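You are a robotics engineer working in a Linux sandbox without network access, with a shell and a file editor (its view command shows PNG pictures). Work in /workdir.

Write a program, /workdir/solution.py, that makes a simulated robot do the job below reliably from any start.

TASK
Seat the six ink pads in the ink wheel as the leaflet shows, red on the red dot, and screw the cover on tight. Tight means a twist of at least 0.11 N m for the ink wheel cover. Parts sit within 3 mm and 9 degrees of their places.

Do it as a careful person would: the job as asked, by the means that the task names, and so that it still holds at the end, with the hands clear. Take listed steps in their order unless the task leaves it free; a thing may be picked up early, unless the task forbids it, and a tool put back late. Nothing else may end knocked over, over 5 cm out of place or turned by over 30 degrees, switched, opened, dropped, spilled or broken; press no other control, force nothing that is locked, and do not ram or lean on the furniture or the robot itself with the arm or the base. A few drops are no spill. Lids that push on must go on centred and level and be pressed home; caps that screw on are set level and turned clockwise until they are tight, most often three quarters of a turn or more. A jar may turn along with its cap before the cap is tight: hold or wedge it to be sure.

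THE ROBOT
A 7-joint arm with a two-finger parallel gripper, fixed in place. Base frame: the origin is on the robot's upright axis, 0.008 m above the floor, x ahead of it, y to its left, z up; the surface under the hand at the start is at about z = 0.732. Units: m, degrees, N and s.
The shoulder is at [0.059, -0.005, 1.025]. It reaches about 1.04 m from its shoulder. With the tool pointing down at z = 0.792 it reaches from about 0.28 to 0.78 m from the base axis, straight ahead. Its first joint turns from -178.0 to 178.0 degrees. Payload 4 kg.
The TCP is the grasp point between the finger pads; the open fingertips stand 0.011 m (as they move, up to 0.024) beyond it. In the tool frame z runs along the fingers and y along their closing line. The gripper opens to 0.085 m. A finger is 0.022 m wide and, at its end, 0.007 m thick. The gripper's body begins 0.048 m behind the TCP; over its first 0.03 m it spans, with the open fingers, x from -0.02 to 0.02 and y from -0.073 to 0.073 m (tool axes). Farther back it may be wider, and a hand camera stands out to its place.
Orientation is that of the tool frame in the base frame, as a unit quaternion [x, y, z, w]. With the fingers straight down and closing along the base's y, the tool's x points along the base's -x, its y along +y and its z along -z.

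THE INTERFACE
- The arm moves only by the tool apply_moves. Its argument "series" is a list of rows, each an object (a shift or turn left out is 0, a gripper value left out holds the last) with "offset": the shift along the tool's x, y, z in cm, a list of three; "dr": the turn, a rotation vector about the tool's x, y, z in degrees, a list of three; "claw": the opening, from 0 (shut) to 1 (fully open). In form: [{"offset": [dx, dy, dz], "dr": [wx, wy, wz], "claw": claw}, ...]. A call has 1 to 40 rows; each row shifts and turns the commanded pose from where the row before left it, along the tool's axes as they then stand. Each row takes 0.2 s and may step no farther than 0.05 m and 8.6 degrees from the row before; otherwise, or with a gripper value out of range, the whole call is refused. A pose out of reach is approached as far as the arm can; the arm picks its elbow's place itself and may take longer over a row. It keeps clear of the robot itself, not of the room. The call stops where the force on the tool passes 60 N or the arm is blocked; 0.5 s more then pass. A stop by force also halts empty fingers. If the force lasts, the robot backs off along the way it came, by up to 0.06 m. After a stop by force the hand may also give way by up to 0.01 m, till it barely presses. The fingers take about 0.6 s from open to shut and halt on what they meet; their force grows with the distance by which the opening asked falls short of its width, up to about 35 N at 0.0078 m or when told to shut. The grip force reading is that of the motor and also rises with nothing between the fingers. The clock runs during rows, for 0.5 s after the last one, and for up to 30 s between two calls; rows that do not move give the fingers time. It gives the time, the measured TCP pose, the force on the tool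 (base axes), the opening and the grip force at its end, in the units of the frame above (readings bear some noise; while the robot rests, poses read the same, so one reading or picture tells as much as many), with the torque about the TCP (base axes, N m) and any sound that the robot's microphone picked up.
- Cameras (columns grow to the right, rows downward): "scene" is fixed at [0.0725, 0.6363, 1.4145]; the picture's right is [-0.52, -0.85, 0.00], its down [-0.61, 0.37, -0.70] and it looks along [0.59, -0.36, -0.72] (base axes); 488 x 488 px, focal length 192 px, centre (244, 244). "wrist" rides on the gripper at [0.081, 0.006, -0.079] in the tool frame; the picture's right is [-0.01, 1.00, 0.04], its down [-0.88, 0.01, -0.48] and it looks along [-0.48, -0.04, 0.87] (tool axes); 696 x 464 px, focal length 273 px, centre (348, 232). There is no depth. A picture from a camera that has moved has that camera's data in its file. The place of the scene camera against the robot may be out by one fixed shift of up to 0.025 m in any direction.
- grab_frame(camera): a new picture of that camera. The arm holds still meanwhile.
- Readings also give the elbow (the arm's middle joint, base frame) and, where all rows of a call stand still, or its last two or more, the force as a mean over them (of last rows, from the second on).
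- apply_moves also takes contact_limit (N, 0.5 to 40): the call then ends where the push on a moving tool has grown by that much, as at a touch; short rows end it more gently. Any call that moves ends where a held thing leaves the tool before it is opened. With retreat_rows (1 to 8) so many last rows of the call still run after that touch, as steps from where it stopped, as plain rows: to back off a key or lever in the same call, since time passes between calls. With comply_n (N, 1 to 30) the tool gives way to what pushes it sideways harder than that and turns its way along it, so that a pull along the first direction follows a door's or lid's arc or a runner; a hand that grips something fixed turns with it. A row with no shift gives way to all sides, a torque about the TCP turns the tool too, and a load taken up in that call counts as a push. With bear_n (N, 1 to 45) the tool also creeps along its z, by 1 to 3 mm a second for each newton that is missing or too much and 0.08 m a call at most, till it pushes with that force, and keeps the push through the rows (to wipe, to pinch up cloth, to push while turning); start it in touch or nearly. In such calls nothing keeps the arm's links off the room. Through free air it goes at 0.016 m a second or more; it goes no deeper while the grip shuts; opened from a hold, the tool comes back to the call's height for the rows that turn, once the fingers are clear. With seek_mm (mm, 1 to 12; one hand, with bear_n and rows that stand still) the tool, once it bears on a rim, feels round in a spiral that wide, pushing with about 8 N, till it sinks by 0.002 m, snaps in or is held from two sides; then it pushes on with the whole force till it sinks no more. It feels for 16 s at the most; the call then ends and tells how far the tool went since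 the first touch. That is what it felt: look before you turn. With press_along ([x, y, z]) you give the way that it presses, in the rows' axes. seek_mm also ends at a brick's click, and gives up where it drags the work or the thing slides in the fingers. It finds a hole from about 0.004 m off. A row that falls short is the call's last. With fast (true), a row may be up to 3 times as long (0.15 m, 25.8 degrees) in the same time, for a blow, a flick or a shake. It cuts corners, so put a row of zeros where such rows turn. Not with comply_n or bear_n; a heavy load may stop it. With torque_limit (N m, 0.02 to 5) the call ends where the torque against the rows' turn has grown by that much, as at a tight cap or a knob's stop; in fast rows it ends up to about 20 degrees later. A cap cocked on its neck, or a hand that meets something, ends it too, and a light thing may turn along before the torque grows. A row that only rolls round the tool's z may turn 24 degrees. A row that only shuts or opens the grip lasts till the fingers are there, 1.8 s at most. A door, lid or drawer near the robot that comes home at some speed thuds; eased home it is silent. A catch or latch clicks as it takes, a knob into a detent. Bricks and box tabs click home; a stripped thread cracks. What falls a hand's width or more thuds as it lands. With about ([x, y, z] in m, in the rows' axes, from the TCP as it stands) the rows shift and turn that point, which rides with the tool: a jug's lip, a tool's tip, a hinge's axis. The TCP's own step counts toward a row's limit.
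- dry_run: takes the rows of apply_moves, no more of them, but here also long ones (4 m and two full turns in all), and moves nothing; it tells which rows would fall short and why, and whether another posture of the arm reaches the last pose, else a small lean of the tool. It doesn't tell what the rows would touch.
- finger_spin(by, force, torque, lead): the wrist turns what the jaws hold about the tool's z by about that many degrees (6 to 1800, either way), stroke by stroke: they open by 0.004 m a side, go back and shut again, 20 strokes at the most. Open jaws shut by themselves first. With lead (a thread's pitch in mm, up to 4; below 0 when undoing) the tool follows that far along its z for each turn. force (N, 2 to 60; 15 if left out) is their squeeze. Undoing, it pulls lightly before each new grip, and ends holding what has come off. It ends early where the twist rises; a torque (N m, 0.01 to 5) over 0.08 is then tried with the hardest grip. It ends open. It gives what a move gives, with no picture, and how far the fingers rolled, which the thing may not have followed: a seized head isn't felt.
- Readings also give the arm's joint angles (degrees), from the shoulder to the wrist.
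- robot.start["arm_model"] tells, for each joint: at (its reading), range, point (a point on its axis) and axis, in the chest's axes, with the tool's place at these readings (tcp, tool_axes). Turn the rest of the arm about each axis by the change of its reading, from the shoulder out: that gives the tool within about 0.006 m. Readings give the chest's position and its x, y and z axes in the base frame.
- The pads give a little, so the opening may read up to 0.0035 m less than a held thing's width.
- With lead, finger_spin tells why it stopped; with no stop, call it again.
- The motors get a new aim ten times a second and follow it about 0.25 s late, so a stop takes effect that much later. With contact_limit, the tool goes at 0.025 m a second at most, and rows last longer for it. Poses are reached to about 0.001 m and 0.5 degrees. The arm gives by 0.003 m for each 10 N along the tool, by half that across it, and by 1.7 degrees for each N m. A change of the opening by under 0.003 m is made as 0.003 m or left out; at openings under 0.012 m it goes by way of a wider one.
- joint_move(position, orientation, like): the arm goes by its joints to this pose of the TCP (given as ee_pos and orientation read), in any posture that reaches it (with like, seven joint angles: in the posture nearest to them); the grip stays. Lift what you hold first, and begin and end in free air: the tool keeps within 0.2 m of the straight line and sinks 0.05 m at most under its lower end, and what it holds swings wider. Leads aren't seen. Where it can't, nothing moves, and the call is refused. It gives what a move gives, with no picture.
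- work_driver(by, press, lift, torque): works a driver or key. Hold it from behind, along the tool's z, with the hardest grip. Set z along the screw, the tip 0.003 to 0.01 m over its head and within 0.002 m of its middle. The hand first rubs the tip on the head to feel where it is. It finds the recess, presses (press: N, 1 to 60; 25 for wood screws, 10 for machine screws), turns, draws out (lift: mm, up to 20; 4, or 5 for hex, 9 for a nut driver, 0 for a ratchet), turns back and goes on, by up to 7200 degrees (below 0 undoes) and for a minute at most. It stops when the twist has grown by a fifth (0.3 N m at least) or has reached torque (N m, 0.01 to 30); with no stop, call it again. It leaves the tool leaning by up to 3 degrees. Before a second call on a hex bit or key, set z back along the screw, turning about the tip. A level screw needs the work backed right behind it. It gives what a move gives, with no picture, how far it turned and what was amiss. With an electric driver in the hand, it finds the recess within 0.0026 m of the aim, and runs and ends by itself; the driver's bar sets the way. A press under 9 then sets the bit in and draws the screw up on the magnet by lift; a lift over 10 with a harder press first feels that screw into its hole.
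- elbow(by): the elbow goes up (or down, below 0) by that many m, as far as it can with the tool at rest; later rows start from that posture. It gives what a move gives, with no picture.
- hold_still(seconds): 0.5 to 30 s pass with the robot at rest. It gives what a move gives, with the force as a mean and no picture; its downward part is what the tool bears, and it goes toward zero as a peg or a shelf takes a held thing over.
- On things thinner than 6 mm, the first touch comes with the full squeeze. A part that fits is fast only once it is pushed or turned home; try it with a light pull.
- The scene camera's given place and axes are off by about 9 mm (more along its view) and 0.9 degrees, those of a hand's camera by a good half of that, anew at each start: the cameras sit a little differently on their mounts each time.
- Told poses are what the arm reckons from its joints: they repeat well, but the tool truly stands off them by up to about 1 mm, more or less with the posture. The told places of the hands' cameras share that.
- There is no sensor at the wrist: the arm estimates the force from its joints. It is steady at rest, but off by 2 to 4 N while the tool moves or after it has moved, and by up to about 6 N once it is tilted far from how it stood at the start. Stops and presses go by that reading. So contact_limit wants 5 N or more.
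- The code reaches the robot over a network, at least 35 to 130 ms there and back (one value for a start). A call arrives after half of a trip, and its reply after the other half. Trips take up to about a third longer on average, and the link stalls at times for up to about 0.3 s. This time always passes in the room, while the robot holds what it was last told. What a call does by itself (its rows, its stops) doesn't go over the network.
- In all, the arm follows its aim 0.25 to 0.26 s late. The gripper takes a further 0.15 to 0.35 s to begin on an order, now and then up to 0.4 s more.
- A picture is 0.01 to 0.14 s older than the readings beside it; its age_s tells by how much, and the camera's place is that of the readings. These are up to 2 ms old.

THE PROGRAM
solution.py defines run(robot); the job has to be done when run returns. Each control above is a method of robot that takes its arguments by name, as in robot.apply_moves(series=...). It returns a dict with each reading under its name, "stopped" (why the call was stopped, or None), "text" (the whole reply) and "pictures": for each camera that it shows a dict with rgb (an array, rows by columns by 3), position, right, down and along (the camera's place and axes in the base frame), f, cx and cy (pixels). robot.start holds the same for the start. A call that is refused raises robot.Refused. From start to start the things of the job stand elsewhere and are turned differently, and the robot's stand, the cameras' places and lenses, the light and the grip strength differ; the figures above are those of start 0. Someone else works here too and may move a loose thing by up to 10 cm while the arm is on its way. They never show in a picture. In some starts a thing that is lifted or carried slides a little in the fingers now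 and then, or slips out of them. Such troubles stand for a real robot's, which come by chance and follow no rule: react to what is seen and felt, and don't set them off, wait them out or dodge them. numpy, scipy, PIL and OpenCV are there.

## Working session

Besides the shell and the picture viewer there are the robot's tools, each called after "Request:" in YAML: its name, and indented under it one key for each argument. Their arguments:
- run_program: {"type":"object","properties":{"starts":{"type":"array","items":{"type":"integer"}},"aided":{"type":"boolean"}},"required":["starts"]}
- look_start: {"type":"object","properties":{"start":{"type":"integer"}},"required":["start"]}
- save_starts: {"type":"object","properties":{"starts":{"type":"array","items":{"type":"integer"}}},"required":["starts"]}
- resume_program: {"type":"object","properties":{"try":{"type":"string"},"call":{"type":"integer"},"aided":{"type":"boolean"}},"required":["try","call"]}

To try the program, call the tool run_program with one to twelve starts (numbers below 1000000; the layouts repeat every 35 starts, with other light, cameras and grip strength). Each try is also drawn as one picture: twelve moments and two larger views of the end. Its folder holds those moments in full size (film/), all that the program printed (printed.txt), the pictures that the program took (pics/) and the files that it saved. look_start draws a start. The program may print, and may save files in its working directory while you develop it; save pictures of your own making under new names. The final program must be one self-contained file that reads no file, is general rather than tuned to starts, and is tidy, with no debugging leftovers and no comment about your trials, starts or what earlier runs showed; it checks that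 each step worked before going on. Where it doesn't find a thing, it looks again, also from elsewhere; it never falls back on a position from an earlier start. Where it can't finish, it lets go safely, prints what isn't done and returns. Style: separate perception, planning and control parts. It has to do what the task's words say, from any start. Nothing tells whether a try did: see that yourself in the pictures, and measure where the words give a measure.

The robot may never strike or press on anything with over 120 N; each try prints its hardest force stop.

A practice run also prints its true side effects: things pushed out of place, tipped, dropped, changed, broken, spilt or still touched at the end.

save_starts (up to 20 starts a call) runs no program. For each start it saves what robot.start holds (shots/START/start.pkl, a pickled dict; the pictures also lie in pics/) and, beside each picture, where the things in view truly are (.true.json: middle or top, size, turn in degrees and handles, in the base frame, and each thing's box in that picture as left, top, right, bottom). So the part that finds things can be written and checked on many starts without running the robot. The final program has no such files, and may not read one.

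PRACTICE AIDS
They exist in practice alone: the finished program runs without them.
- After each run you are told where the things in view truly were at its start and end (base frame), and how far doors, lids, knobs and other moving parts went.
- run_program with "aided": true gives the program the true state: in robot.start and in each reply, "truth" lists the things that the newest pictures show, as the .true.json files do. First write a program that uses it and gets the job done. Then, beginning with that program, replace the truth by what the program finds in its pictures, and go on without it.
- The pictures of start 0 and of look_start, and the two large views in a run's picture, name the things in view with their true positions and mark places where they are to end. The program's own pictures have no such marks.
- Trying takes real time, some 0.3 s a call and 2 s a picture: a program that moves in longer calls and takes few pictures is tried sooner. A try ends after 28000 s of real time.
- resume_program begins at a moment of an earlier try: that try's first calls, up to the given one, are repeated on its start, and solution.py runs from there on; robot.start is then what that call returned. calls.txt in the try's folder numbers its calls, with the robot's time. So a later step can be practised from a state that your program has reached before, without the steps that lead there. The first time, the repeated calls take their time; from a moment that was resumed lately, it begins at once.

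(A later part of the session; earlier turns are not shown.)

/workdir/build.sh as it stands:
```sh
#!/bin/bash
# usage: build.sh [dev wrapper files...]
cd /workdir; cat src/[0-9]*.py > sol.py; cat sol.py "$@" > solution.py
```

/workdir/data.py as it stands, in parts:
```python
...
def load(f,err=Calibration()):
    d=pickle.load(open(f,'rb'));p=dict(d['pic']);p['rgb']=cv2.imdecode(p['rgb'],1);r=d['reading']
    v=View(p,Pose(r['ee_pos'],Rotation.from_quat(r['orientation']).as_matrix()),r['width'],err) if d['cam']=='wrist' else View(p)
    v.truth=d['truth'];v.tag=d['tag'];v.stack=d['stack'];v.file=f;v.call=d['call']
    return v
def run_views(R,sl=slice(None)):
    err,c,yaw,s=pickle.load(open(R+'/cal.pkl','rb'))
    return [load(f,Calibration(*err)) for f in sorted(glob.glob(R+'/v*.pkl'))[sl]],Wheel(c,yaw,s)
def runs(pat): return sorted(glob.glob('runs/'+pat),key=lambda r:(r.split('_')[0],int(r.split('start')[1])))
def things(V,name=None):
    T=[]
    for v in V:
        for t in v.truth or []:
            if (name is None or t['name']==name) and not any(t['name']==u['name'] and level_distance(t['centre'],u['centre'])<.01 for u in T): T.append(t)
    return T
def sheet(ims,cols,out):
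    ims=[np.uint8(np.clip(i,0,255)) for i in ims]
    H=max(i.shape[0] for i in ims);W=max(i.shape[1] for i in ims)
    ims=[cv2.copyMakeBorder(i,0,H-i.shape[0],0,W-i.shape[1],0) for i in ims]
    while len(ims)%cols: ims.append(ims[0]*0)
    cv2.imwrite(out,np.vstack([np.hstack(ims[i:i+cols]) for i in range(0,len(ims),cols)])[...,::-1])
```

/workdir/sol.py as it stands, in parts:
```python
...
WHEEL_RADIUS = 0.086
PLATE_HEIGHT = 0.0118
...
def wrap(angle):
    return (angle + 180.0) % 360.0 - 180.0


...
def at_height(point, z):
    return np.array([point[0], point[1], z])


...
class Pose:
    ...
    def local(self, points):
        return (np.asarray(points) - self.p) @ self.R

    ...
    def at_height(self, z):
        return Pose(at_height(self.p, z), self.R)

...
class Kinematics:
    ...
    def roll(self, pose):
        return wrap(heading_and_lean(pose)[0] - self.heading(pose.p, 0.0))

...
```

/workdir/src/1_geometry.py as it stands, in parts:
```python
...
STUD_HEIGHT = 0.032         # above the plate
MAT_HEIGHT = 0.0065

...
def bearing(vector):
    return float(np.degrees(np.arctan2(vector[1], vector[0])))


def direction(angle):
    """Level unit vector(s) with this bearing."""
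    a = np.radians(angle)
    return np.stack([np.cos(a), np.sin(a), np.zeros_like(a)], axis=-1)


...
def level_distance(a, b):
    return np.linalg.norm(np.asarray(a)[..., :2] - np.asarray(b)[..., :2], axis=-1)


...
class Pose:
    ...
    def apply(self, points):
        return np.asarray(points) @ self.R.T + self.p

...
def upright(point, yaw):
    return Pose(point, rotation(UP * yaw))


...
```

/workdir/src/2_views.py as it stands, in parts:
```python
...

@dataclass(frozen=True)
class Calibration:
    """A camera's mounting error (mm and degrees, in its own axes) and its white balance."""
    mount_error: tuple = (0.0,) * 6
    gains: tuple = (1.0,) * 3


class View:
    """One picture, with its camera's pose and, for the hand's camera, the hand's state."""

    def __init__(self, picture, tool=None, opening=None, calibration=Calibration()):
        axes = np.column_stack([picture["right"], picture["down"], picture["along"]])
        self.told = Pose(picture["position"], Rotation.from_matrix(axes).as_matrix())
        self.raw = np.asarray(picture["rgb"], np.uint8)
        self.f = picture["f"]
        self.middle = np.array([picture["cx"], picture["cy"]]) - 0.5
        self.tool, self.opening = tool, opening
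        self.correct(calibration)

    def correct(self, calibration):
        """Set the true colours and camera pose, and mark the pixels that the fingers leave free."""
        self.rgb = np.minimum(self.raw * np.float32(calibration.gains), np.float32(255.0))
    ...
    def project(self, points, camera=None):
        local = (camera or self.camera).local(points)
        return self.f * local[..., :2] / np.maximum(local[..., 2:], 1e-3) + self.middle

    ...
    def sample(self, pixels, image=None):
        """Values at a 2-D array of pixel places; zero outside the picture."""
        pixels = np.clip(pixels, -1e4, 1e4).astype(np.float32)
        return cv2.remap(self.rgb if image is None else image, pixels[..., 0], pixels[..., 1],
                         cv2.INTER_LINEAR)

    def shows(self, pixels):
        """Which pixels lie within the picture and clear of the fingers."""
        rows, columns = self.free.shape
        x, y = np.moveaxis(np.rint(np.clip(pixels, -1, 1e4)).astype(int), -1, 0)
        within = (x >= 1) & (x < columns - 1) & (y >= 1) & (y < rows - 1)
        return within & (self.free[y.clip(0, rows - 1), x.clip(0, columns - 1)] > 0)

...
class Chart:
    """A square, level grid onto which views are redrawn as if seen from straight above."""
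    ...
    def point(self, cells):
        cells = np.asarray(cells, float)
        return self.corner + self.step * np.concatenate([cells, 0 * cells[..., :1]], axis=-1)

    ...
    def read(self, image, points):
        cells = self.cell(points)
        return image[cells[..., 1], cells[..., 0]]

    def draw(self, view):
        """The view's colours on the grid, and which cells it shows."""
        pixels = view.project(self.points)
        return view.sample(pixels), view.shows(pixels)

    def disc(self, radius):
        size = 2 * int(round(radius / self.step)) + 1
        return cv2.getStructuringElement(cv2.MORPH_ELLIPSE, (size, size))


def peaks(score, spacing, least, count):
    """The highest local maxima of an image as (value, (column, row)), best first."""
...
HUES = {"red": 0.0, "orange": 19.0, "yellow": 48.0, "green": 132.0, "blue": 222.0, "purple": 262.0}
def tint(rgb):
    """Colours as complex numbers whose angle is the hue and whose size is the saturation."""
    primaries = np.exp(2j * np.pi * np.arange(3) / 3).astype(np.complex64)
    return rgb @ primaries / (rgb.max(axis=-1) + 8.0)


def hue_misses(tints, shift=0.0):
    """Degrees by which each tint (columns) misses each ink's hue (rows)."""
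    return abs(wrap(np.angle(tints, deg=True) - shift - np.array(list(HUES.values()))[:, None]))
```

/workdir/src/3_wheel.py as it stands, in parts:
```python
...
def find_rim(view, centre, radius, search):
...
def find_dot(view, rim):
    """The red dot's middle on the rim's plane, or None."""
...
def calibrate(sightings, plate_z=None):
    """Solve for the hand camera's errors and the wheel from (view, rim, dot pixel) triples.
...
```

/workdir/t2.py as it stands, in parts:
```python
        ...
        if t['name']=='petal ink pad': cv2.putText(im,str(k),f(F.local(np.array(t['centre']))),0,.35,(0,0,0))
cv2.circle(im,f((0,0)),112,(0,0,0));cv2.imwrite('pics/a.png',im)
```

Request:
run_program:
  starts: [3,5,8,10,12,14,15,18,19,20,21,2]
  aided: true

```text
start 3: the program ran to its end; ended at 105 s after 75 calls; force stops 0; side effects: none; picture: runs/011_start3/film.png
truly, at the start (base frame, m): ink wheel base middle [0.594, 0.22, 0.764], turned -83.0 degrees; petal ink pad middle [0.602, -0.029, 0.751], turned -26.0 degrees; petal ink pad middle [0.65, 0.003, 0.751], turned 43.0 degrees; petal ink pad middle [0.524, -0.019, 0.751], turned -86.0 degrees; petal ink pad middle [0.696, -0.093, 0.751], turned -77.0 degrees; petal ink pad middle [0.449, 0.12, 0.744], turned -133.0 degrees; petal ink pad middle [0.599, 0.045, 0.751], turned 101.0 degrees; ink wheel cover middle [0.607, 0.412, 0.765], turned -156.0 degrees; letter o block middle [0.516, -0.118, 0.756], turned -87.0 degrees; letter k block middle [0.573, -0.119, 0.756], turned -98.0 degrees; letter t block middle [0.514, -0.171, 0.756], turned -82.0 degrees; letter e block middle [0.631, -0.12, 0.756], turned -89.0 degrees; heart block middle [0.572, -0.172, 0.756], turned -94.0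 degrees; project board middle [0.61, 0.213, 0.737], turned -92.0 degrees; letter y block middle [0.63, -0.173, 0.756], turned -85.0 degrees
truly, at the end (base frame, m): ink wheel base middle [0.594, 0.22, 0.764], turned -83.0 degrees; petal ink pad middle [0.602, -0.029, 0.751], turned -26.0 degrees; petal ink pad middle [0.65, 0.003, 0.751], turned 43.0 degrees; petal ink pad middle [0.524, -0.019, 0.751], turned -86.0 degrees; petal ink pad middle [0.449, 0.12, 0.744], turned -133.0 degrees; petal ink pad middle [0.599, 0.045, 0.751], turned 101.0 degrees; ink wheel cover middle [0.607, 0.412, 0.765], turned -156.0 degrees; project board middle [0.61, 0.213, 0.737], turned -92.0 degrees; ink wheel leaflet middle [0.887, 0.204, 0.877], turned -86.0 degrees
no dot (45, 0.22, 0.1, 0.06, 0) False
no dot (-45, 0.22, 0.05, 0.1, 0) False
no dot (0, 0.09, 0.08, -0.05, 0) False
True -0.9 0.28

start 5: the program ran to its end; ended at 109 s after 75 calls; force stops 0; side effects: none; picture: runs/011_start5/film.png
truly, at the start (base frame, m): ink wheel base middle [0.69, 0.174, 0.771], turned -74.0 degrees; petal ink pad middle [0.675, -0.044, 0.759], turned 157.0 degrees; petal ink pad middle [0.695, 0.028, 0.759], turned -36.0 degrees; petal ink pad middle [0.513, 0.22, 0.753], turned -107.0 degrees; petal ink pad middle [0.51, -0.015, 0.753], turned -45.0 degrees; petal ink pad middle [0.757, -0.002, 0.759], turned 63.0 degrees; petal ink pad middle [0.696, -0.08, 0.759], turned 33.0 degrees; ink wheel cover middle [0.648, 0.426, 0.772], turned 97.0 degrees; project board middle [0.672, 0.193, 0.746], turned -86.0 degrees
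truly, at the end (base frame, m): ink wheel base middle [0.69, 0.174, 0.771], turned -74.0 degrees; petal ink pad middle [0.675, -0.044, 0.759], turned 157.0 degrees; petal ink pad middle [0.695, 0.028, 0.759], turned -36.0 degrees; petal ink pad middle [0.513, 0.22, 0.753], turned -107.0 degrees; petal ink pad middle [0.51, -0.015, 0.753], turned -45.0 degrees; petal ink pad middle [0.757, -0.002, 0.759], turned 63.0 degrees; petal ink pad middle [0.696, -0.08, 0.759], turned 33.0 degrees; ink wheel cover middle [0.648, 0.426, 0.772], turned 97.0 degrees; project board middle [0.672, 0.193, 0.746], turned -86.0 degrees; ink wheel leaflet middle [0.958, 0.163, 0.87], turned -83.0 degrees
no dot (0, 0.09, 0.08, -0.05, 0) False
True -0.8 0.39

start 8: the program ran to its end; ended at 123 s after 75 calls; force stops 0; side effects: none; picture: runs/011_start8/film.png
truly, at the start (base frame, m): ink wheel base middle [0.678, 0.222, 0.771], turned -93.0 degrees; petal ink pad middle [0.802, 0.092, 0.752], turned 164.0 degrees; petal ink pad middle [0.721, -0.115, 0.759], turned 118.0 degrees; petal ink pad middle [0.499, 0.036, 0.754], turned -143.0 degrees; petal ink pad middle [0.654, 0.025, 0.759], turned 126.0 degrees; petal ink pad middle [0.751, -0.037, 0.759], turned -148.0 degrees; petal ink pad middle [0.589, -0.033, 0.759], turned 139.0 degrees; ink wheel cover middle [0.746, 0.397, 0.772], turned -94.0 degrees; letter t block middle [0.532, -0.181, 0.764], turned -84.0 degrees; letter o block middle [0.536, -0.127, 0.764], turned -89.0 degrees; heart block middle [0.591, -0.184, 0.764], turned -96.0 degrees; letter k block middle [0.594, -0.131, 0.764], turned -100.0 degrees; letter y block middle [0.649, -0.188, 0.764], turned -87.0 degrees;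 letter e block middle [0.652, -0.134, 0.764], turned -91.0 degrees; type holder middle [0.57, -0.363, 0.766], turned -93.0 degrees; project board middle [0.614, -0.366, 0.745], turned -93.0 degrees
truly, at the end (base frame, m): ink wheel base middle [0.678, 0.222, 0.771], turned -93.0 degrees; petal ink pad middle [0.802, 0.092, 0.752], turned 164.0 degrees; petal ink pad middle [0.721, -0.115, 0.759], turned 118.0 degrees; petal ink pad middle [0.499, 0.036, 0.754], turned -143.0 degrees; petal ink pad middle [0.654, 0.025, 0.759], turned 126.0 degrees; petal ink pad middle [0.751, -0.037, 0.759], turned -148.0 degrees; petal ink pad middle [0.589, -0.033, 0.759], turned 139.0 degrees; ink wheel cover middle [0.746, 0.397, 0.772], turned -94.0 degrees; project board middle [0.665, 0.206, 0.745], turned -97.0 degrees; ink wheel leaflet middle [0.951, 0.147, 0.872], turned -95.0 degrees
no dot (0, 0.09, 0.08, -0.05, 0) False
True -0.5 0.43

start 10: the program ran to its end; ended at 116 s after 75 calls; force stops 0; side effects: none; picture: runs/011_start10/film.png
truly, at the start (base frame, m): ink wheel base middle [0.617, 0.317, 0.766], turned -81.0 degrees; petal ink pad middle [0.717, 0.267, 0.754], turned -173.0 degrees; petal ink pad middle [0.679, 0.09, 0.754], turned -54.0 degrees; petal ink pad middle [0.611, 0.152, 0.754], turned -14.0 degrees; petal ink pad middle [0.667, -0.005, 0.754], turned -138.0 degrees; petal ink pad middle [0.416, 0.173, 0.747], turned 155.0 degrees; petal ink pad middle [0.483, 0.145, 0.754], turned -136.0 degrees; ink wheel cover middle [0.629, 0.554, 0.767], turned 129.0 degrees; type holder middle [0.538, -0.243, 0.762], turned -92.0 degrees; letter t block middle [0.495, -0.058, 0.76], turned -83.0 degrees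; heart block middle [0.555, -0.06, 0.76], turned -95.0 degrees; project board middle [0.583, -0.245, 0.741], turned -92.0 degrees; letter o block middle [0.497, -0.004, 0.76], turned -88.0 degrees; letter y block middle [0.614, -0.062, 0.76], turned -86.0 degrees; clamp frame middle [0.657, -0.247, 0.76], turned -92.0 degrees; letter k block middle [0.556, -0.006, 0.76], turned -99.0 degrees
truly, at the end (base frame, m): ink wheel base middle [0.617, 0.317, 0.766], turned -81.0 degrees; petal ink pad middle [0.717, 0.267, 0.754], turned -173.0 degrees; petal ink pad middle [0.679, 0.09, 0.754], turned -54.0 degrees; petal ink pad middle [0.611, 0.152, 0.754], turned -14.0 degrees; petal ink pad middle [0.416, 0.173, 0.747], turned 155.0 degrees; petal ink pad middle [0.483, 0.145, 0.754], turned -136.0 degrees; ink wheel cover middle [0.629, 0.554, 0.767], turned 129.0 degrees; project board middle [0.605, 0.324, 0.741], turned -92.0 degrees; ink wheel leaflet middle [0.877, 0.284, 0.867], turned -95.0 degrees
no dot (45, 0.22, 0.1, 0.06, 0) False
no dot (0, 0.09, 0.08, -0.05, 0) False
True -0.6 0.25

start 12: the program ran to its end; ended at 111 s after 75 calls; force stops 0; side effects: none; picture: runs/011_start12/film.png
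truly, at the start (base frame, m): ink wheel base middle [0.282, -0.59, 0.773], turned 180.0 degrees; petal ink pad middle [0.062, -0.517, 0.762], turned 64.0 degrees; petal ink pad middle [0.17, -0.689, 0.762], turned 83.0 degrees; petal ink pad middle [0.129, -0.54, 0.762], turned 158.0 degrees; petal ink pad middle [0.026, -0.627, 0.762], turned 3.0 degrees; petal ink pad middle [0.158, -0.471, 0.762], turned 15.0 degrees; petal ink pad middle [0.055, -0.561, 0.762], turned 143.0 degrees; ink wheel cover middle [0.532, -0.578, 0.775], turned 160.0 degrees; letter o block middle [-0.015, -0.473, 0.768], turned -179.0 degrees; letter t block middle [-0.068, -0.471, 0.768], turned -174.0 degrees; letter k block middle [-0.017, -0.531, 0.768], turned 170.0 degrees; heart block middle [-0.071, -0.529, 0.768], turned 174.0 degrees; letter e block middle [-0.02, -0.589, 0.768], turned 179.0 degrees; letter y block middle [-0.073, -0.587, 0.768], turned -177.0 degrees; thumb nut middle [-0.062, -0.649, 0.759], turned -3.0 degrees
truly, at the end (base frame, m): ink wheel base middle [0.282, -0.59, 0.773], turned 180.0 degrees; ink wheel cover middle [0.532, -0.578, 0.775], turned 160.0 degrees; project board middle [0.308, -0.581, 0.749], turned 177.0 degrees; ink wheel leaflet middle [0.295, -0.849, 0.888], turned 177.0 degrees
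True -0.4 0.49

start 14: the program ran to its end; ended at 109 s after 75 calls; force stops 0; side effects: none; picture: runs/011_start14/film.png
truly, at the start (base frame, m): ink wheel base middle [0.658, 0.23, 0.778], turned -72.0 degrees; petal ink pad middle [0.663, -0.008, 0.765], turned 102.0 degrees; petal ink pad middle [0.843, -0.002, 0.758], turned -30.0 degrees; petal ink pad middle [0.421, 0.032, 0.758], turned -31.0 degrees; petal ink pad middle [0.733, 0.057, 0.765], turned -103.0 degrees; petal ink pad middle [0.679, 0.056, 0.765], turned -109.0 degrees; petal ink pad middle [0.491, 0.189, 0.758], turned -86.0 degrees; ink wheel cover middle [0.627, 0.445, 0.779], turned -143.0 degrees; letter o block middle [0.585, -0.092, 0.77], turned -80.0 degrees; letter t block middle [0.591, -0.146, 0.77], turned -75.0 degrees; letter k block middle [0.644, -0.086, 0.77], turned -91.0 degrees; heart block middle [0.65, -0.14, 0.77], turned -87.0 degrees; letter e block middle [0.703, -0.079, 0.77], turned -82.0 degrees; letter y block middle [0.709, -0.133, 0.77], turned -78.0 degrees; project board middle [0.643, 0.239, 0.751], turned -84.0 degrees; thumb nut middle [0.769, -0.112, 0.76], turned 96.0 degrees
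truly, at the end (base frame, m): ink wheel base middle [0.658, 0.23, 0.778], turned -72.0 degrees; petal ink pad middle [0.663, -0.008, 0.765], turned 102.0 degrees; petal ink pad middle [0.843, -0.002, 0.758], turned -30.0 degrees; petal ink pad middle [0.421, 0.032, 0.758], turned -31.0 degrees; petal ink pad middle [0.733, 0.057, 0.765], turned -103.0 degrees; petal ink pad middle [0.679, 0.056, 0.765], turned -109.0 degrees; petal ink pad middle [0.491, 0.189, 0.758], turned -86.0 degrees; ink wheel cover middle [0.627, 0.445, 0.779], turned -143.0 degrees; project board middle [0.643, 0.239, 0.751], turned -84.0 degrees; ink wheel leaflet middle [0.905, 0.308, 0.879], turned -83.0 degrees
no dot (0, 0.09, 0.08, -0.05, 0) False
True -1.0 0.43

start 15: the program ran to its end; ended at 105 s after 75 calls; force stops 0; side effects: none; picture: runs/011_start15/film.png
truly, at the start (base frame, m): ink wheel base middle [0.608, 0.301, 0.771], turned -84.0 degrees; petal ink pad middle [0.703, 0.007, 0.756], turned -32.0 degrees; petal ink pad middle [0.475, 0.03, 0.753], turned -127.0 degrees; petal ink pad middle [0.465, 0.319, 0.753], turned 25.0 degrees; petal ink pad middle [0.748, 0.12, 0.759], turned 24.0 degrees; petal ink pad middle [0.632, 0.174, 0.759], turned 145.0 degrees; ink wheel cover middle [0.625, 0.525, 0.773], turned 62.0 degrees; letter o block middle [0.544, -0.042, 0.764], turned -84.0 degrees; letter k block middle [0.599, -0.041, 0.764], turned -95.0 degrees; letter t block middle [0.545, -0.093, 0.764], turned -79.0 degrees; letter e block middle [0.655, -0.039, 0.764], turned -86.0 degrees; heart block middle [0.601, -0.092, 0.764], turned -91.0 degrees; letter y block middle [0.656, -0.09, 0.764], turned -82.0 degrees;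 thumb nut middle [0.714, -0.075, 0.754], turned 92.0 degrees; type holder middle [0.596, -0.263, 0.765], turned -88.0 degrees; project board middle [0.638, -0.262, 0.746], turned -88.0 degrees
truly, at the end (base frame, m): ink wheel base middle [0.608, 0.301, 0.771], turned -84.0 degrees; petal ink pad middle [0.703, 0.007, 0.756], turned -32.0 degrees; petal ink pad middle [0.475, 0.03, 0.753], turned -127.0 degrees; petal ink pad middle [0.465, 0.319, 0.753], turned 25.0 degrees; petal ink pad middle [0.748, 0.12, 0.759], turned 24.0 degrees; petal ink pad middle [0.632, 0.174, 0.759], turned 145.0 degrees; ink wheel cover middle [0.625, 0.525, 0.773], turned 62.0 degrees; project board middle [0.633, 0.315, 0.746], turned -86.0 degrees; ink wheel leaflet middle [0.914, 0.279, 0.879], turned -87.0 degrees
no dot (0, 0.09, 0.08, -0.05, 0) False
True -0.2 0.45

start 18: the program ran to its end; ended at 116 s after 75 calls; force stops 0; side effects: none; picture: runs/011_start18/film.png
truly, at the start (base frame, m): ink wheel base middle [0.601, 0.185, 0.78], turned -103.0 degrees; petal ink pad middle [0.601, 0.024, 0.767], turned -159.0 degrees; petal ink pad middle [0.651, -0.122, 0.764], turned -82.0 degrees; petal ink pad middle [0.479, -0.032, 0.763], turned -49.0 degrees; petal ink pad middle [0.732, 0.156, 0.767], turned 71.0 degrees; petal ink pad middle [0.38, -0.037, 0.76], turned 138.0 degrees; petal ink pad middle [0.723, -0.083, 0.765], turned -103.0 degrees; ink wheel cover middle [0.581, 0.384, 0.781], turned 0.0 degrees; letter t block middle [0.538, -0.228, 0.772], turned -77.0 degrees; type holder middle [0.597, -0.396, 0.773], turned -86.0 degrees; letter o block middle [0.534, -0.177, 0.772], turned -82.0 degrees; heart block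 middle [0.594, -0.224, 0.772], turned -89.0 degrees; letter k block middle [0.59, -0.173, 0.772], turned -93.0 degrees; project board middle [0.639, -0.393, 0.753], turned -86.0 degrees; letter y block middle [0.649, -0.22, 0.772], turned -80.0 degrees; letter e block middle [0.646, -0.168, 0.772], turned -84.0 degrees
truly, at the end (base frame, m): ink wheel base middle [0.601, 0.185, 0.78], turned -103.0 degrees; petal ink pad middle [0.601, 0.024, 0.767], turned -159.0 degrees; petal ink pad middle [0.651, -0.122, 0.764], turned -82.0 degrees; petal ink pad middle [0.479, -0.032, 0.763], turned -49.0 degrees; petal ink pad middle [0.732, 0.156, 0.767], turned 71.0 degrees; petal ink pad middle [0.38, -0.037, 0.76], turned 138.0 degrees; petal ink pad middle [0.723, -0.083, 0.765], turned -103.0 degrees; ink wheel cover middle [0.581, 0.384, 0.781], turned 0.0 degrees; project board middle [0.607, 0.176, 0.753], turned -87.0 degrees; ink wheel leaflet middle [0.875, 0.165, 0.875], turned -90.0 degrees
True -1.0 0.4

start 19: the program ran to its end; ended at 102 s after 75 calls; force stops 0; side effects: none; picture: runs/011_start19/film.png
truly, at the start (base frame, m): ink wheel base middle [0.591, 0.259, 0.776], turned -82.0 degrees; petal ink pad middle [0.582, -0.026, 0.761], turned 177.0 degrees; petal ink pad middle [0.736, 0.039, 0.761], turned 136.0 degrees; petal ink pad middle [0.479, 0.101, 0.764], turned -105.0 degrees; petal ink pad middle [0.612, 0.059, 0.764], turned -103.0 degrees; petal ink pad middle [0.425, 0.225, 0.758], turned 128.0 degrees; petal ink pad middle [0.678, -0.032, 0.764], turned -177.0 degrees; ink wheel cover middle [0.652, 0.423, 0.778], turned 83.0 degrees; project board middle [0.615, 0.254, 0.751], turned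 -94.0 degrees; letter o block middle [0.501, -0.07, 0.769], turned -90.0 degrees; letter k block middle [0.558, -0.074, 0.769], turned -101.0 degrees; ink wheel leaflet middle [0.886, 0.237, 0.882], turned -95.0 degrees; letter e block middle [0.614, -0.078, 0.769], turned -92.0 degrees
truly, at the end (base frame, m): ink wheel base middle [0.591, 0.259, 0.776], turned -82.0 degrees; petal ink pad middle [0.582, -0.026, 0.761], turned 177.0 degrees; petal ink pad middle [0.736, 0.039, 0.761], turned 136.0 degrees; petal ink pad middle [0.479, 0.101, 0.764], turned -105.0 degrees; petal ink pad middle [0.612, 0.059, 0.764], turned -103.0 degrees; petal ink pad middle [0.425, 0.225, 0.758], turned 128.0 degrees; petal ink pad middle [0.678, -0.032, 0.764], turned -177.0 degrees; ink wheel cover middle [0.652, 0.423, 0.778], turned 83.0 degrees; project board middle [0.615, 0.254, 0.751], turned -94.0 degrees; ink wheel leaflet middle [0.886, 0.237, 0.882], turned -95.0 degrees
no dot (45, 0.22, 0.1, 0.06, 0) False
no dot (0, 0.09, 0.08, -0.05, 0) False
True -0.1 0.33

start 20: the program ran to its end; ended at 108 s after 75 calls; force stops 0; side effects: none; picture: runs/011_start20/film.png
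truly, at the start (base frame, m): ink wheel base middle [0.582, 0.257, 0.769], turned -110.0 degrees; petal ink pad middle [0.727, 0.139, 0.757], turned 100.0 degrees; petal ink pad middle [0.719, 0.192, 0.757], turned 164.0 degrees; petal ink pad middle [0.366, 0.071, 0.75], turned -136.0 degrees; petal ink pad middle [0.409, 0.252, 0.75], turned 153.0 degrees; petal ink pad middle [0.599, 0.064, 0.757], turned 179.0 degrees; petal ink pad middle [0.695, -0.036, 0.757], turned 114.0 degrees; ink wheel cover middle [0.63, 0.439, 0.771], turned -98.0 degrees; letter o block middle [0.506, -0.049, 0.762], turned -87.0 degrees; letter k block middle [0.564, -0.05, 0.762], turned -98.0 degrees; letter t block middle [0.505, -0.103, 0.762], turned -82.0 degrees; heart block middle [0.563, -0.103, 0.762], turned -94.0 degrees; letter e block middle [0.622, -0.051, 0.762], turned -89.0 degrees; letter y block middle [0.622, -0.104, 0.762], turned -85.0 degrees; thumb nut middle [0.683, -0.09, 0.752], turned 89.0 degrees; type holder middle [0.551, -0.282, 0.764], turned -91.0 degrees
truly, at the end (base frame, m): ink wheel base middle [0.582, 0.257, 0.769], turned -110.0 degrees; petal ink pad middle [0.727, 0.139, 0.757], turned 100.0 degrees; petal ink pad middle [0.719, 0.192, 0.757], turned 164.0 degrees; petal ink pad middle [0.366, 0.071, 0.75], turned -136.0 degrees; petal ink pad middle [0.422, 0.321, 0.75], turned 156.0 degrees; petal ink pad middle [0.599, 0.064, 0.757], turned 179.0 degrees; petal ink pad middle [0.695, -0.036, 0.757], turned 114.0 degrees; ink wheel cover middle [0.63, 0.439, 0.771], turned -98.0 degrees; project board middle [0.602, 0.277, 0.743], turned -91.0 degrees; ink wheel leaflet middle [0.874, 0.146, 0.863], turned -88.0 degrees
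no dot (0, 0.09, 0.08, -0.05, 0) False
True -0.5 0.29

start 21: the program ran to its end; ended at 121 s after 75 calls; force stops 0; side effects: none; picture: runs/011_start21/film.png
truly, at the start (base frame, m): ink wheel base middle [0.364, -0.576, 0.763], turned 173.0 degrees; petal ink pad middle [0.16, -0.507, 0.751], turned -20.0 degrees; petal ink pad middle [0.079, -0.693, 0.751], turned 55.0 degrees; petal ink pad middle [0.264, -0.414, 0.745], turned 13.0 degrees; petal ink pad middle [0.158, -0.569, 0.751], turned 35.0 degrees; petal ink pad middle [0.315, -0.68, 0.751], turned -69.0 degrees; petal ink pad middle [0.112, -0.643, 0.751], turned 78.0 degrees; ink wheel cover middle [0.631, -0.612, 0.764], turned -109.0 degrees; letter t block middle [0.027, -0.474, 0.757], turned -173.0 degrees; letter o block middle [0.081, -0.476, 0.757], turned -178.0 degrees; heart block middle [0.025, -0.533, 0.757], turned 175.0 degrees; letter k block middle [0.079, -0.535, 0.757], turned 171.0 degrees; letter y block middle [0.023, -0.592, 0.757], turned -176.0 degrees; letter e block middle [0.077, -0.593, 0.757], turned -180.0 degrees; type holder middle [-0.156, -0.517, 0.759], turned 178.0 degrees; thumb nut middle [0.035, -0.654, 0.748], turned -2.0 degrees
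truly, at the end (base frame, m): ink wheel base middle [0.364, -0.576, 0.763], turned 173.0 degrees; petal ink pad middle [0.16, -0.507, 0.751], turned -20.0 degrees; petal ink pad middle [0.079, -0.693, 0.751], turned 55.0 degrees; petal ink pad middle [0.264, -0.414, 0.745], turned 13.0 degrees; petal ink pad middle [0.158, -0.569, 0.751], turned 35.0 degrees; petal ink pad middle [0.315, -0.68, 0.751], turned -69.0 degrees; petal ink pad middle [0.112, -0.643, 0.751], turned 78.0 degrees; ink wheel cover middle [0.631, -0.612, 0.764], turned -109.0 degrees; project board middle [0.402, -0.58, 0.738], turned 178.0 degrees; ink wheel leaflet middle [0.356, -0.868, 0.86], turned -179.0 degrees
no dot (0, 0.09, 0.08, -0.05, 0) False
True -0.9 0.4

start 2: the program ran to its end; ended at 114 s after 75 calls; force stops 0; side effects: none; picture: runs/011_start2/film.png
truly, at the start (base frame, m): ink wheel base middle [0.658, 0.098, 0.766], turned -90.0 degrees; petal ink pad middle [0.619, -0.188, 0.752], turned -175.0 degrees; petal ink pad middle [0.471, 0.108, 0.748], turned -78.0 degrees; petal ink pad middle [0.424, -0.067, 0.748], turned 103.0 degrees; petal ink pad middle [0.668, -0.146, 0.755], turned 3.0 degrees; petal ink pad middle [0.602, -0.031, 0.755], turned 153.0 degrees; ink wheel cover middle [0.685, 0.332, 0.767], turned 131.0 degrees; letter o block middle [0.528, -0.225, 0.761], turned -93.0 degrees; letter k block middle [0.584, -0.232, 0.761], turned -104.0 degrees; letter t block middle [0.522, -0.276, 0.761], turned -88.0 degrees; project board middle [0.656, 0.097, 0.742], turned -97.0 degrees; letter e block middle [0.64, -0.238, 0.761], turned -95.0 degrees; heart block middle [0.578, -0.283, 0.761], turned -100.0 degrees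; letter y block middle [0.634, -0.29, 0.761], turned -91.0 degrees
truly, at the end (base frame, m): ink wheel base middle [0.658, 0.098, 0.766], turned -90.0 degrees; petal ink pad middle [0.619, -0.188, 0.752], turned -175.0 degrees; petal ink pad middle [0.471, 0.108, 0.748], turned -78.0 degrees; petal ink pad middle [0.424, -0.067, 0.748], turned 103.0 degrees; petal ink pad middle [0.668, -0.146, 0.755], turned 3.0 degrees; petal ink pad middle [0.602, -0.031, 0.755], turned 153.0 degrees; ink wheel cover middle [0.685, 0.332, 0.767], turned 131.0 degrees; project board middle [0.656, 0.097, 0.742], turned -97.0 degrees; ink wheel leaflet middle [0.919, 0.104, 0.867], turned -102.0 degrees
True -0.6 0.47
```

```bash
cd /workdir
cat > t.py <<'E'
from data import *
for R in runs('010*'):
    V=[load(f) for f in sorted(glob.glob(R+'/v*.pkl'))[:8]]
    t=things(V,'ink wheel base')[0];s=t['size'][0]/.172;c=at_height(t['centre'],t['foot_top_z'][0]+PLATE_HEIGHT*s);S=[]
    for v in V:
        rim=find_rim(v,c,WHEEL_RADIUS*s,.022);dot=rim and find_dot(v,rim)
        if dot is not None: S.append((v,rim,v.project(dot)))
    cal,w,worst=calibrate(S,c[2])
    pickle.dump(((cal.mount_error,cal.gains),w.centre,w.yaw,w.scale),open(R+'/cal.pkl','wb'))
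for R in runs('01[01]*'):
    V,w=run_views(R,slice(0,1));t=things(V,'ink wheel base')[0];s=t['size'][0]/.172
    print(R[5:],np.round(1000*(w.centre-at_height(t['centre'],t['foot_top_z'][0]+PLATE_HEIGHT*s)),1),round(wrap(w.yaw-t['yaw']-90),1),round(w.scale/s,3),np.round(pickle.load(open(R+'/cal.pkl','rb'))[0][1],2),round(V[0].f))
E
python t.py
```

```text
010_start1 [ 0.2 -0.6 -0. ] -0.0 0.992 [1.   1.13 1.24] 277
010_start2 [ 0.9 -0.  -0. ] 0.4 0.997 [1.   1.02 1.08] 273
010_start4 [ 0.1  1.  -0.1] 0.2 0.991 [1.04 1.   1.07] 270
010_start6 [ 0.8 -0.2  0.1] -0.2 1.001 [1.08 1.   1.16] 309
010_start7 [ 0.5 -1.3  0.1] 0.2 1.001 [1.   1.1  1.14] 335
010_start9 [-0.  -0.2 -0.1] -0.2 0.992 [1.   1.15 1.14] 310
010_start11 [-0.3 -1.1 -0.1] 0.4 0.994 [1.   1.05 1.14] 269
010_start13 [-0.9  0.1  0. ] -0.0 0.996 [1.01 1.   1.17] 319
010_start16 [-0.7  0.2 -0. ] 0.2 0.995 [1.   1.07 1.17] 285
010_start17 [-1.  -0.5 -0.1] 0.2 0.992 [1.   1.02 1.12] 305
010_start23 [-0.4  0.8 -0. ] -0.5 0.999 [1.05 1.   1.12] 281
010_start24 [ 0.2 -0.4 -0. ] 0.3 0.992 [1.   1.12 1.17] 277
011_start2 [0.8 0.1 0.1] 0.5 0.998 [1.   1.02 1.08] 273
011_start3 [-0.3  0.   0.7] -0.5 1.002 [1.   1.05 1.03] 283
011_start5 [ 0.  -0.5 -0.2] 0.0 0.999 [1.   1.04 1.2 ] 276
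011_start8 [ 0.1  0.6 -0.1] -0.1 1.0 [1.   1.08 1.1 ] 285
011_start10 [-0.9 -0.  -0.4] 0.0 0.998 [1.   1.04 1.08] 310
011_start12 [ 0.5  0.1 -0.1] 0.2 0.999 [1.   1.04 1.18] 274
011_start14 [0.  0.3 0.1] 0.2 1.001 [1.   1.   1.12] 304
011_start15 [-0.8  0.   0.2] 0.0 0.997 [1.   1.16 1.25] 311
011_start18 [-0.2  0.1  0.6] 0.2 0.998 [1.08 1.   1.2 ] 279
011_start19 [ 0.3 -1.   0.1] 0.1 0.999 [1.02 1.   1.13] 326
011_start20 [0.4 0.  0.1] -0.0 0.999 [1.   1.07 1.15] 319
011_start21 [-0.6 -0.  -0.1] 0.4 0.995 [1.   1.05 1.09] 272
```

```bash
cd /workdir && cat > src/4_table.py <<'E'
# ---- the leaflet --------------------------------------------------------------------

def blobs(mask, least, most):
    """The connected regions with an area in this range: label image, labels and middles."""
    count, labels, stats, middles = cv2.connectedComponentsWithStats(np.uint8(mask), connectivity=4)
    chosen = [k for k in range(1, count) if least <= stats[k, 4] <= most]
    return labels, chosen, middles[chosen]


def opened(mask, size):
    return cv2.morphologyEx(np.uint8(mask), cv2.MORPH_OPEN, np.ones((size, size), np.uint8))


def read_leaflet(view):
    """The inks, clockwise from red, in the leaflet's drawing from above; None if it isn't seen.

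    That drawing is the one whose six petals stand evenly round the black knob.
    """
    rgb = cv2.GaussianBlur(view.rgb, (0, 0), 0.8)
    tints, brightness = tint(rgb), rgb.max(axis=2)
    labels, chosen, petals = blobs(opened((abs(tints) > 0.21) & view.free, 3), 25, 6000)
    surround = cv2.morphologyEx(brightness, cv2.MORPH_CLOSE, np.ones((41, 41), np.uint8))
    _, _, knobs = blobs(opened((brightness < 0.55 * surround) & (abs(tints) < 0.21) & view.free, 3), 15, 2000)
    hexagon = np.vstack([direction(np.arange(0.0, 360.0, 60.0))[:, :2], [0.0, 0.0]])
    for knob in knobs if len(petals) >= 6 else ():
        offsets = petals - knob
        ring = sorted(np.argsort(np.linalg.norm(offsets, axis=1))[:6], key=lambda k: bearing(offsets[k]))
        drawn = np.vstack([petals[ring], knob])
        warp = cv2.findHomography(drawn, hexagon)[0]
        if warp is None or abs(cv2.perspectiveTransform(drawn[None], warp)[0] - hexagon).max() > 0.1:
            continue
        misses = hue_misses([tints[labels == chosen[k]].mean() for k in ring]).T
        places, inks = linear_sum_assignment(misses ** 2)
        if misses[places, inks].max() < 25:
            return tuple(list(HUES)[ink] for ink in np.roll(inks, -inks.argmin()))
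    return None


def find_stands(views, wheel):
    """The way from the wheel to the leaflets' sloping stands, and points on their surfaces."""
    chart = Chart(at_height(wheel.centre, wheel.table_z + 0.006), 0.7, 0.004)
    pale, seen = np.zeros((2, chart.size, chart.size))
    ring = wheel.centre + 0.93 * wheel.radius * direction(np.arange(0.0, 360.0, 5.0))[None]
    for view in views:
        rim = view.project(ring)
        if view.shows(rim).sum() > 20:
            white = np.median(view.sample(rim).min(axis=2)[view.shows(rim)])
            rgb, shown = chart.draw(view)
            pale += shown & (rgb.min(axis=2) > 0.62 * white) & (abs(tint(rgb)) < 0.09)
            seen += shown
    offsets = chart.points - wheel.centre
    behind = offsets @ direction(bearing(wheel.centre)) > -0.15
    paper = opened((pale >= 2) & (pale >= 0.7 * seen) & behind & (level_distance(offsets, (0, 0)) > 0.115), 3)
    labels, chosen, _ = blobs(paper, 80, np.inf)
    feet = offsets[np.isin(labels, chosen)]
    if len(feet) == 0:
        return None
    ways = direction(bearing(wheel.centre) + np.arange(-60.0, 61.0))
    near = feet[np.argsort(level_distance(feet, (0, 0)))[:2500]]
    way = ways[np.percentile(near @ ways.T, 1, axis=0).argmax()]
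    frame = upright(at_height(wheel.centre, wheel.table_z), bearing(way))
    depth, across, _ = (feet @ frame.R).T
    strips = np.rint(across / 0.012).astype(int)
    points = []
    for strip in set(strips):
        foot = depth[strips == strip].min()
        for rise in np.arange(0.0, 0.29, 0.012):
            points += [(foot + rise / STAND_SLOPE + inside, 0.012 * strip, rise) for inside in (0.0, 0.03, 0.06)]
    return way, frame.apply(points), (paper, chart)


# ---- things on the table ------------------------------------------------------------

def spot_pads(views, chart):
    """Pad-sized patches of strong colour on the chart, best first, as (score, place, tint)."""
    kernel = np.float32(chart.disc(0.009))
    kernel /= kernel.sum()
    shifts = np.rint(0.032 / chart.step * direction(np.arange(0.0, 360.0, 30.0))[:, :2]).astype(int)
    score, colour, weights = 0.0, 0.0, 1e-9
    for view in views:
        rgb, shown = chart.draw(view)
        whole = cv2.filter2D(np.float32(shown), -1, kernel) > 0.99
        patch = np.where(whole, tint(cv2.filter2D(rgb, -1, kernel)), np.nan)
        contrasts = np.sort([abs(patch - np.roll(patch, shift, (0, 1))) for shift in shifts], axis=0)
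        sight = view.camera.p - chart.points
        weight = np.isfinite(contrasts[6]) * sight[..., 2] ** 2 / (sight ** 2).sum(axis=2) ** 2
        score += weight * np.nan_to_num(np.minimum(contrasts[:3].mean(axis=0), abs(patch) - 0.1))
        colour += weight * np.nan_to_num(patch)
        weights += weight
    colour /= weights
    return [(value, chart.point(cell), colour[cell[::-1]])
            for value, cell in peaks(score / weights, 0.026 / chart.step, 0.08, 24)]


E
sed -i 's/^MAT_HEIGHT = 0.0065/MAT_HEIGHT = 0.0065\nSTAND_SLOPE = 1.75          # rise of a leaflet for each unit that it leans back/' src/1_geometry.py; ./build.sh
cat > t.py <<'E'
from data import *
from collections import Counter
import time
ims=[]
for R in runs('01[01]*'):
    n=13 if '011' in R else 8
    V,w=run_views(R,slice(0,n));t0=time.time()
    rd=[read_leaflet(v) for v in V]
    print(R[5:],''.join('x' if r else '.' for r in rd),dict(Counter(''.join(c[0] for c in r) for r in rd if r)),end=' ')
    way,pts,(paper,chart)=find_stands(V,w)
    L=things(V,'ink wheel leaflet')[0];print(round(wrap(bearing(way)-L['yaw']-90)),round(time.time()-t0,1))
    im=np.dstack([paper*255]*3)
    for p in pts[pts[:,2]<w.table_z+.001][::3]: cv2.circle(im,chart.cell(p).tolist(),1,(255,0,0),-1)
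    for t in things(V):
        if 'leaflet' in t['name']:
            a,b=t['size'][0]/2,t['size'][1]/2;cv2.polylines(im,[chart.cell(upright(t['centre'],t['yaw']).apply([(-a,-b,0),(a,-b,0),(a,b,0),(-a,b,0)]))],True,(0,255,0))
        if 'pad' in t['name']: cv2.circle(im,chart.cell(t['centre']).tolist(),3,(0,150,255),-1)
    cv2.putText(im,R[5:],(60,75),0,.4,(255,255,0));ims.append(im[50:290,50:290])
sheet(ims,6,'pics/a.png')
E
python t.py
```

```text
010_start1 .x.x...x {'roybgp': 3} -1 0.5
010_start2 .x.x...x {'roybpg': 3} 0 0.4
010_start4 .x.....x {'roypbg': 2} -1 0.5
010_start6 .x.x...x {'roybgp': 3} 0 0.4
010_start7 ...x...x {'roybgp': 2} 0 0.4
010_start9 x......x {'roygpb': 2} -1 0.4
010_start11 .x.x...x {'roypbg': 3} 0 0.5
010_start13 .x.x...x {'roybgp': 3} 0 0.4
010_start16 .x.x...x {'roypgb': 3} 0 0.5
010_start17 .x.x...x {'roygpb': 3} -2 0.4
010_start23 .x.x...x {'roygpb': 3} 0 0.5
010_start24 .x.x...x {'roygpb': 3} -2 0.4
011_start2 .x.x.......x. {'roybpg': 3} 0 0.7
011_start3 .x.........x. {'roypbg': 2} -1 0.7
011_start5 .x.x.......x. {'roybpg': 3} 0 0.7
011_start8 .x.x.......x. {'roypgb': 3} 0 0.7
011_start10 .x.x.......x. {'roypbg': 3} 1 0.7
011_start12 .x.x.......x. {'roygpb': 3} 1 0.7
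011_start14 xx.x.......x. {'roygpb': 4} -3 0.7
011_start15 .x.......x.x. {'roybpg': 3} -5 0.7
011_start18 .x.x.......x. {'roypbg': 3} 0 0.7
011_start19 .x.......x.x. {'roypbg': 3} 1 0.7
011_start20 .x.......x... {'roybpg': 2} -4 0.7
011_start21 .x.x.....x.x. {'roypbg': 4} 0 0.7
```

View /workdir/pics/a.png

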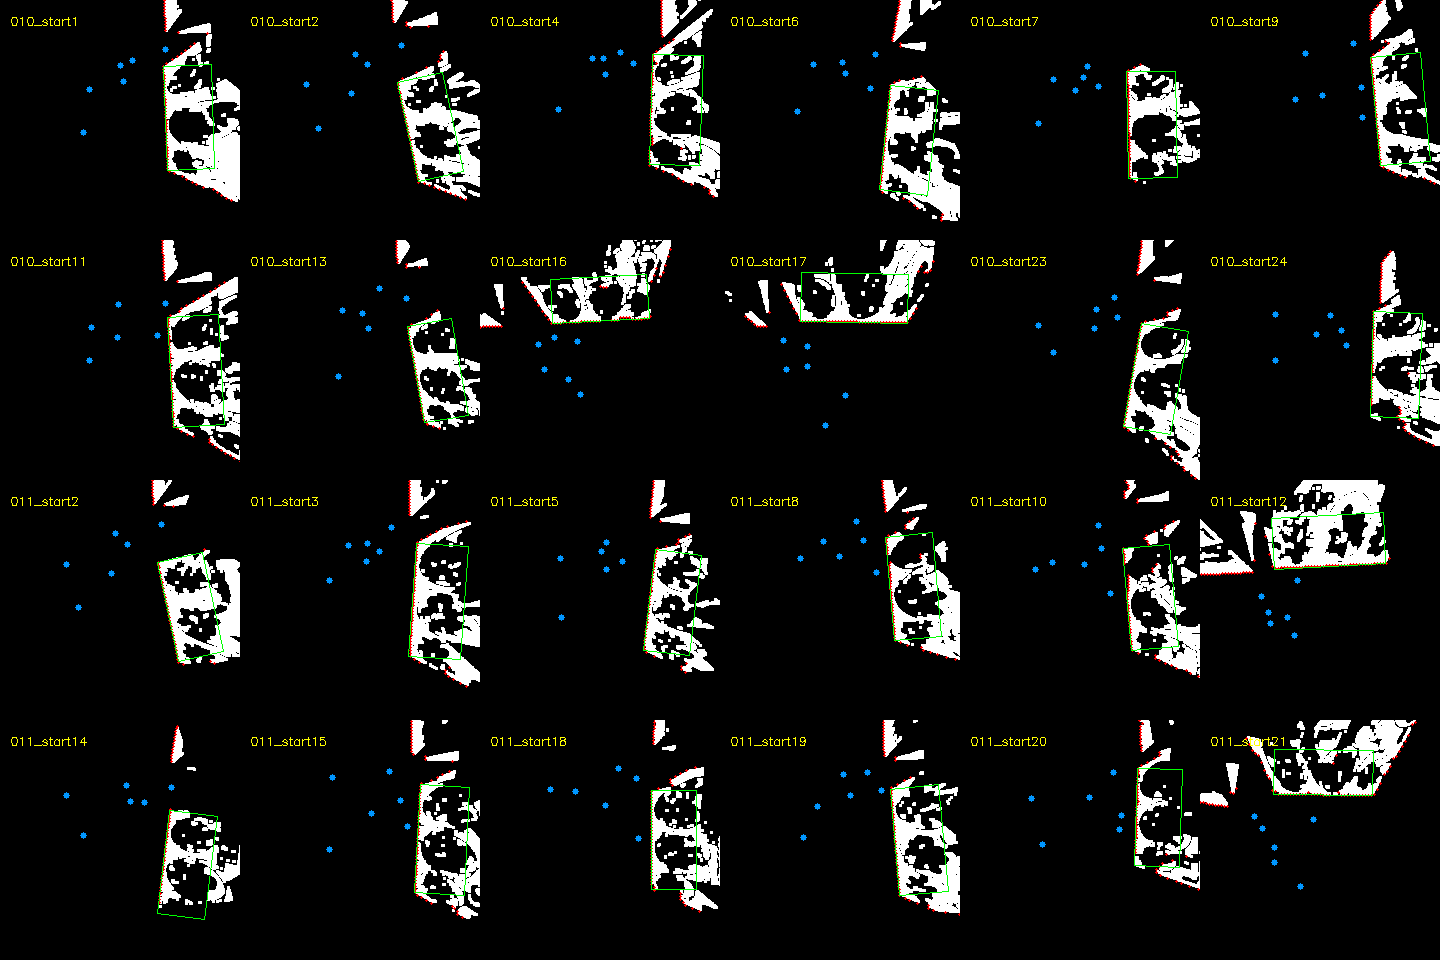

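```bash
cd /workdir && python - <<'E'
p='src/4_table.py';s=open(p).read()
old=s[s.index("    strips = np.rint(across"):s.index("# ---- things on the table")]
new='''    front = np.full(181, 9.0)
    np.minimum.at(front, np.rint(across / 0.012).astype(int) + 90, depth)
    return Stands(frame, ndimage.grey_opening(front, size=7))


'''
s=s.replace(old,new)
s=s.replace('''def find_stands(views, wheel):
    """The way from the wheel to the leaflets' sloping stands, and points on their surfaces."""
''','''@dataclass
class Stands:
    """The leaflets' sloping stands: a frame that faces them, and their feet, strip by strip."""
    frame: Pose
    front: np.ndarray
    STRIPS = 0.012 * np.arange(-90, 91)

    def points(self):
        return self.frame.apply([(foot + rise / STAND_SLOPE + inside, across, rise)
                                 for foot, across in zip(self.front, self.STRIPS) if foot < 0.5
                                 for rise in np.arange(0.0, 0.29, 0.012) for inside in (0.0, 0.04)])

    def room_before(self, point):
        """How far a point on the table lies in front of the stands."""
        depth, across, _ = self.frame.local(point)
        return np.interp(across, self.STRIPS, self.front) - depth


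def find_stands(views, wheel):
    """The stands, from where most views show paper at the table's level; None if none do."""
''')
s=s.replace("front = np.full(181, 9.0)","front = np.full(len(Stands.STRIPS), 1.0)").replace("np.rint(across / 0.012).astype(int) + 90","np.searchsorted(Stands.STRIPS, across - 0.006)")
open(p,'w').write(s)
E
./build.sh; cat > t.py <<'E'
from data import *
import time
for R in runs('01[01]*'):
    n=13 if '011' in R else 8
    V,w=run_views(R,slice(0,n));st=find_stands(V,w);t0=time.time()
    C=spot_pads(V,Chart(at_height(w.centre,w.mat_z+.009),.5,.003))
    C=[c for c in C if st.room_before(c[1])>0]
    T=things(V);P=things(V,'petal ink pad');good=[];bad=[]
    for sc,p,t in C:
        u=min(T,key=lambda t:level_distance(t['centre'],p));d=level_distance(u['centre'],p)
        (good if u['name']=='petal ink pad' and d<.02 else bad).append((int(sc*100),int(np.angle(t,deg=True)+60)%360-60,int(abs(t)*100),int(d*1000)))
    print(R[5:],len(P),len(good),' '.join('%d/%d/%d/%d'%g for g in sorted(good,key=lambda g:g[1])),'|',' '.join('%d/%d/%d/%d'%g for g in bad[:3]),round(time.time()-t0,1))
E
python t.py
```

```text
010_start1 6 6 40/-8/50/5 28/15/53/6 33/45/55/8 24/117/34/17 36/226/46/5 28/264/40/7 | 44/44/54/2 42/12/52/53 17/217/30/121 0.2
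010_start2 6 6 33/5/49/6 36/27/61/12 36/53/54/11 21/143/31/2 34/229/44/6 27/267/37/14 | 39/40/49/1 32/1/42/52 16/210/31/120 0.2
010_start4 6 9 41/-6/63/7 16/-4/37/19 15/13/39/15 36/14/61/9 45/45/64/7 38/120/48/16 44/221/56/12 15/229/30/12 31/262/42/5 | 41/38/51/2 34/3/44/50 24/2/34/29 0.3
010_start6 6 8 18/7/39/13 44/9/59/10 46/29/63/7 41/54/59/4 28/151/39/4 38/228/50/7 17/259/27/11 26/274/37/12 | 39/48/49/3 31/-2/41/56 17/214/31/169 0.2
010_start7 6 6 43/3/55/6 46/24/57/4 36/51/61/4 29/133/39/6 38/228/48/6 25/261/36/0 | 55/45/65/5 45/-4/55/58 30/4/50/342 0.2
010_start9 6 7 22/-15/34/14 38/0/62/11 25/21/58/4 26/50/61/2 26/134/36/6 38/226/50/6 33/265/43/14 | 46/-5/56/59 41/49/51/1 30/215/40/26 0.2
010_start11 6 6 50/-14/62/7 31/10/55/8 31/42/57/1 32/109/42/13 39/216/52/13 30/255/40/5 | 47/42/57/0 27/-3/37/53 23/209/37/129 0.2
010_start13 6 6 50/7/66/3 36/27/72/10 49/53/73/3 35/138/46/5 46/229/56/2 29/263/41/1 | 48/51/58/2 47/-5/57/47 27/8/37/31 0.2
010_start16 6 7 35/4/71/6 30/23/64/7 37/50/63/7 28/136/38/6 18/137/28/19 33/229/51/0 30/263/41/5 | 50/10/60/55 47/43/57/62 19/216/34/38 0.2
010_start17 6 6 49/-2/63/9 27/17/55/5 32/48/61/14 27/132/37/4 39/225/51/3 26/261/40/7 | 43/-11/53/59 39/36/49/1 23/23/48/25 0.2
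010_start23 6 7 24/-1/47/6 39/1/63/19 43/19/55/4 32/49/61/12 27/132/37/2 35/227/45/4 29/267/39/12 | 45/45/55/0 33/-1/43/51 20/211/31/125 0.2
010_start24 6 6 55/7/67/1 51/25/72/5 48/52/74/5 31/135/41/1 40/228/50/7 31/265/41/5 | 39/43/49/0 38/-4/48/24 22/-5/32/32 0.2
011_start2 6 7 38/5/54/2 36/26/58/10 10/26/32/15 38/53/54/5 21/142/31/2 34/229/44/2 25/264/35/8 | 40/40/50/1 30/-1/40/52 15/211/28/120 0.4
011_start3 6 7 37/-8/48/2 17/10/33/18 38/13/48/6 34/46/50/5 21/128/31/2 34/223/44/2 22/260/35/2 | 39/4/49/46 35/36/45/0 19/8/29/12 0.3
011_start5 6 7 47/3/58/1 50/23/60/3 12/44/29/17 46/51/61/7 25/131/35/3 37/228/47/3 26/266/36/6 | 39/35/49/3 28/-4/38/54 21/6/30/7 0.3
011_start8 6 7 40/11/66/3 45/28/73/4 55/53/83/10 16/121/26/17 31/138/41/6 44/230/55/1 31/269/41/1 | 48/42/58/1 33/-2/43/58 23/16/33/9 0.3
011_start10 6 8 40/-9/54/0 14/6/28/18 44/13/54/9 15/43/26/17 46/44/56/6 26/124/36/5 35/223/45/3 25/260/39/4 | 41/42/51/1 34/7/44/52 23/217/36/77 0.4
011_start12 6 6 44/3/55/0 39/23/58/1 50/51/60/4 23/139/33/1 37/227/50/3 28/263/38/2 | 43/36/53/0 34/3/44/52 20/215/34/73 0.3
011_start14 6 6 55/11/68/3 40/29/72/8 41/55/74/4 33/143/43/1 46/231/56/0 33/267/44/1 | 56/47/66/1 46/-4/56/61 19/8/29/10 0.3
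011_start15 6 6 38/0/63/8 29/19/59/7 37/49/61/2 27/133/37/1 42/227/52/1 29/262/41/5 | 47/6/57/32 45/40/55/2 22/7/31/8 0.3
011_start18 6 8 44/-5/54/3 34/16/55/2 12/46/32/17 36/47/57/8 14/122/24/17 33/128/43/9 38/224/48/1 28/262/38/10 | 41/44/51/0 39/-8/49/52 23/2/33/13 0.3
011_start19 6 6 47/8/66/1 48/28/74/5 54/51/73/3 28/132/38/1 42/229/52/2 30/269/40/4 | 46/42/56/2 34/-1/44/35 19/212/29/113 0.3
011_start20 6 7 40/2/62/6 43/21/69/2 44/50/70/8 33/140/44/9 22/144/36/14 47/227/57/0 33/263/44/4 | 48/44/58/3 45/-1/55/53 20/218/35/145 0.3
011_start21 6 6 40/-4/51/2 32/16/52/2 30/48/54/1 24/129/34/3 36/224/48/3 27/262/37/2 | 50/45/60/2 35/-3/45/53 21/218/38/43 0.3
```

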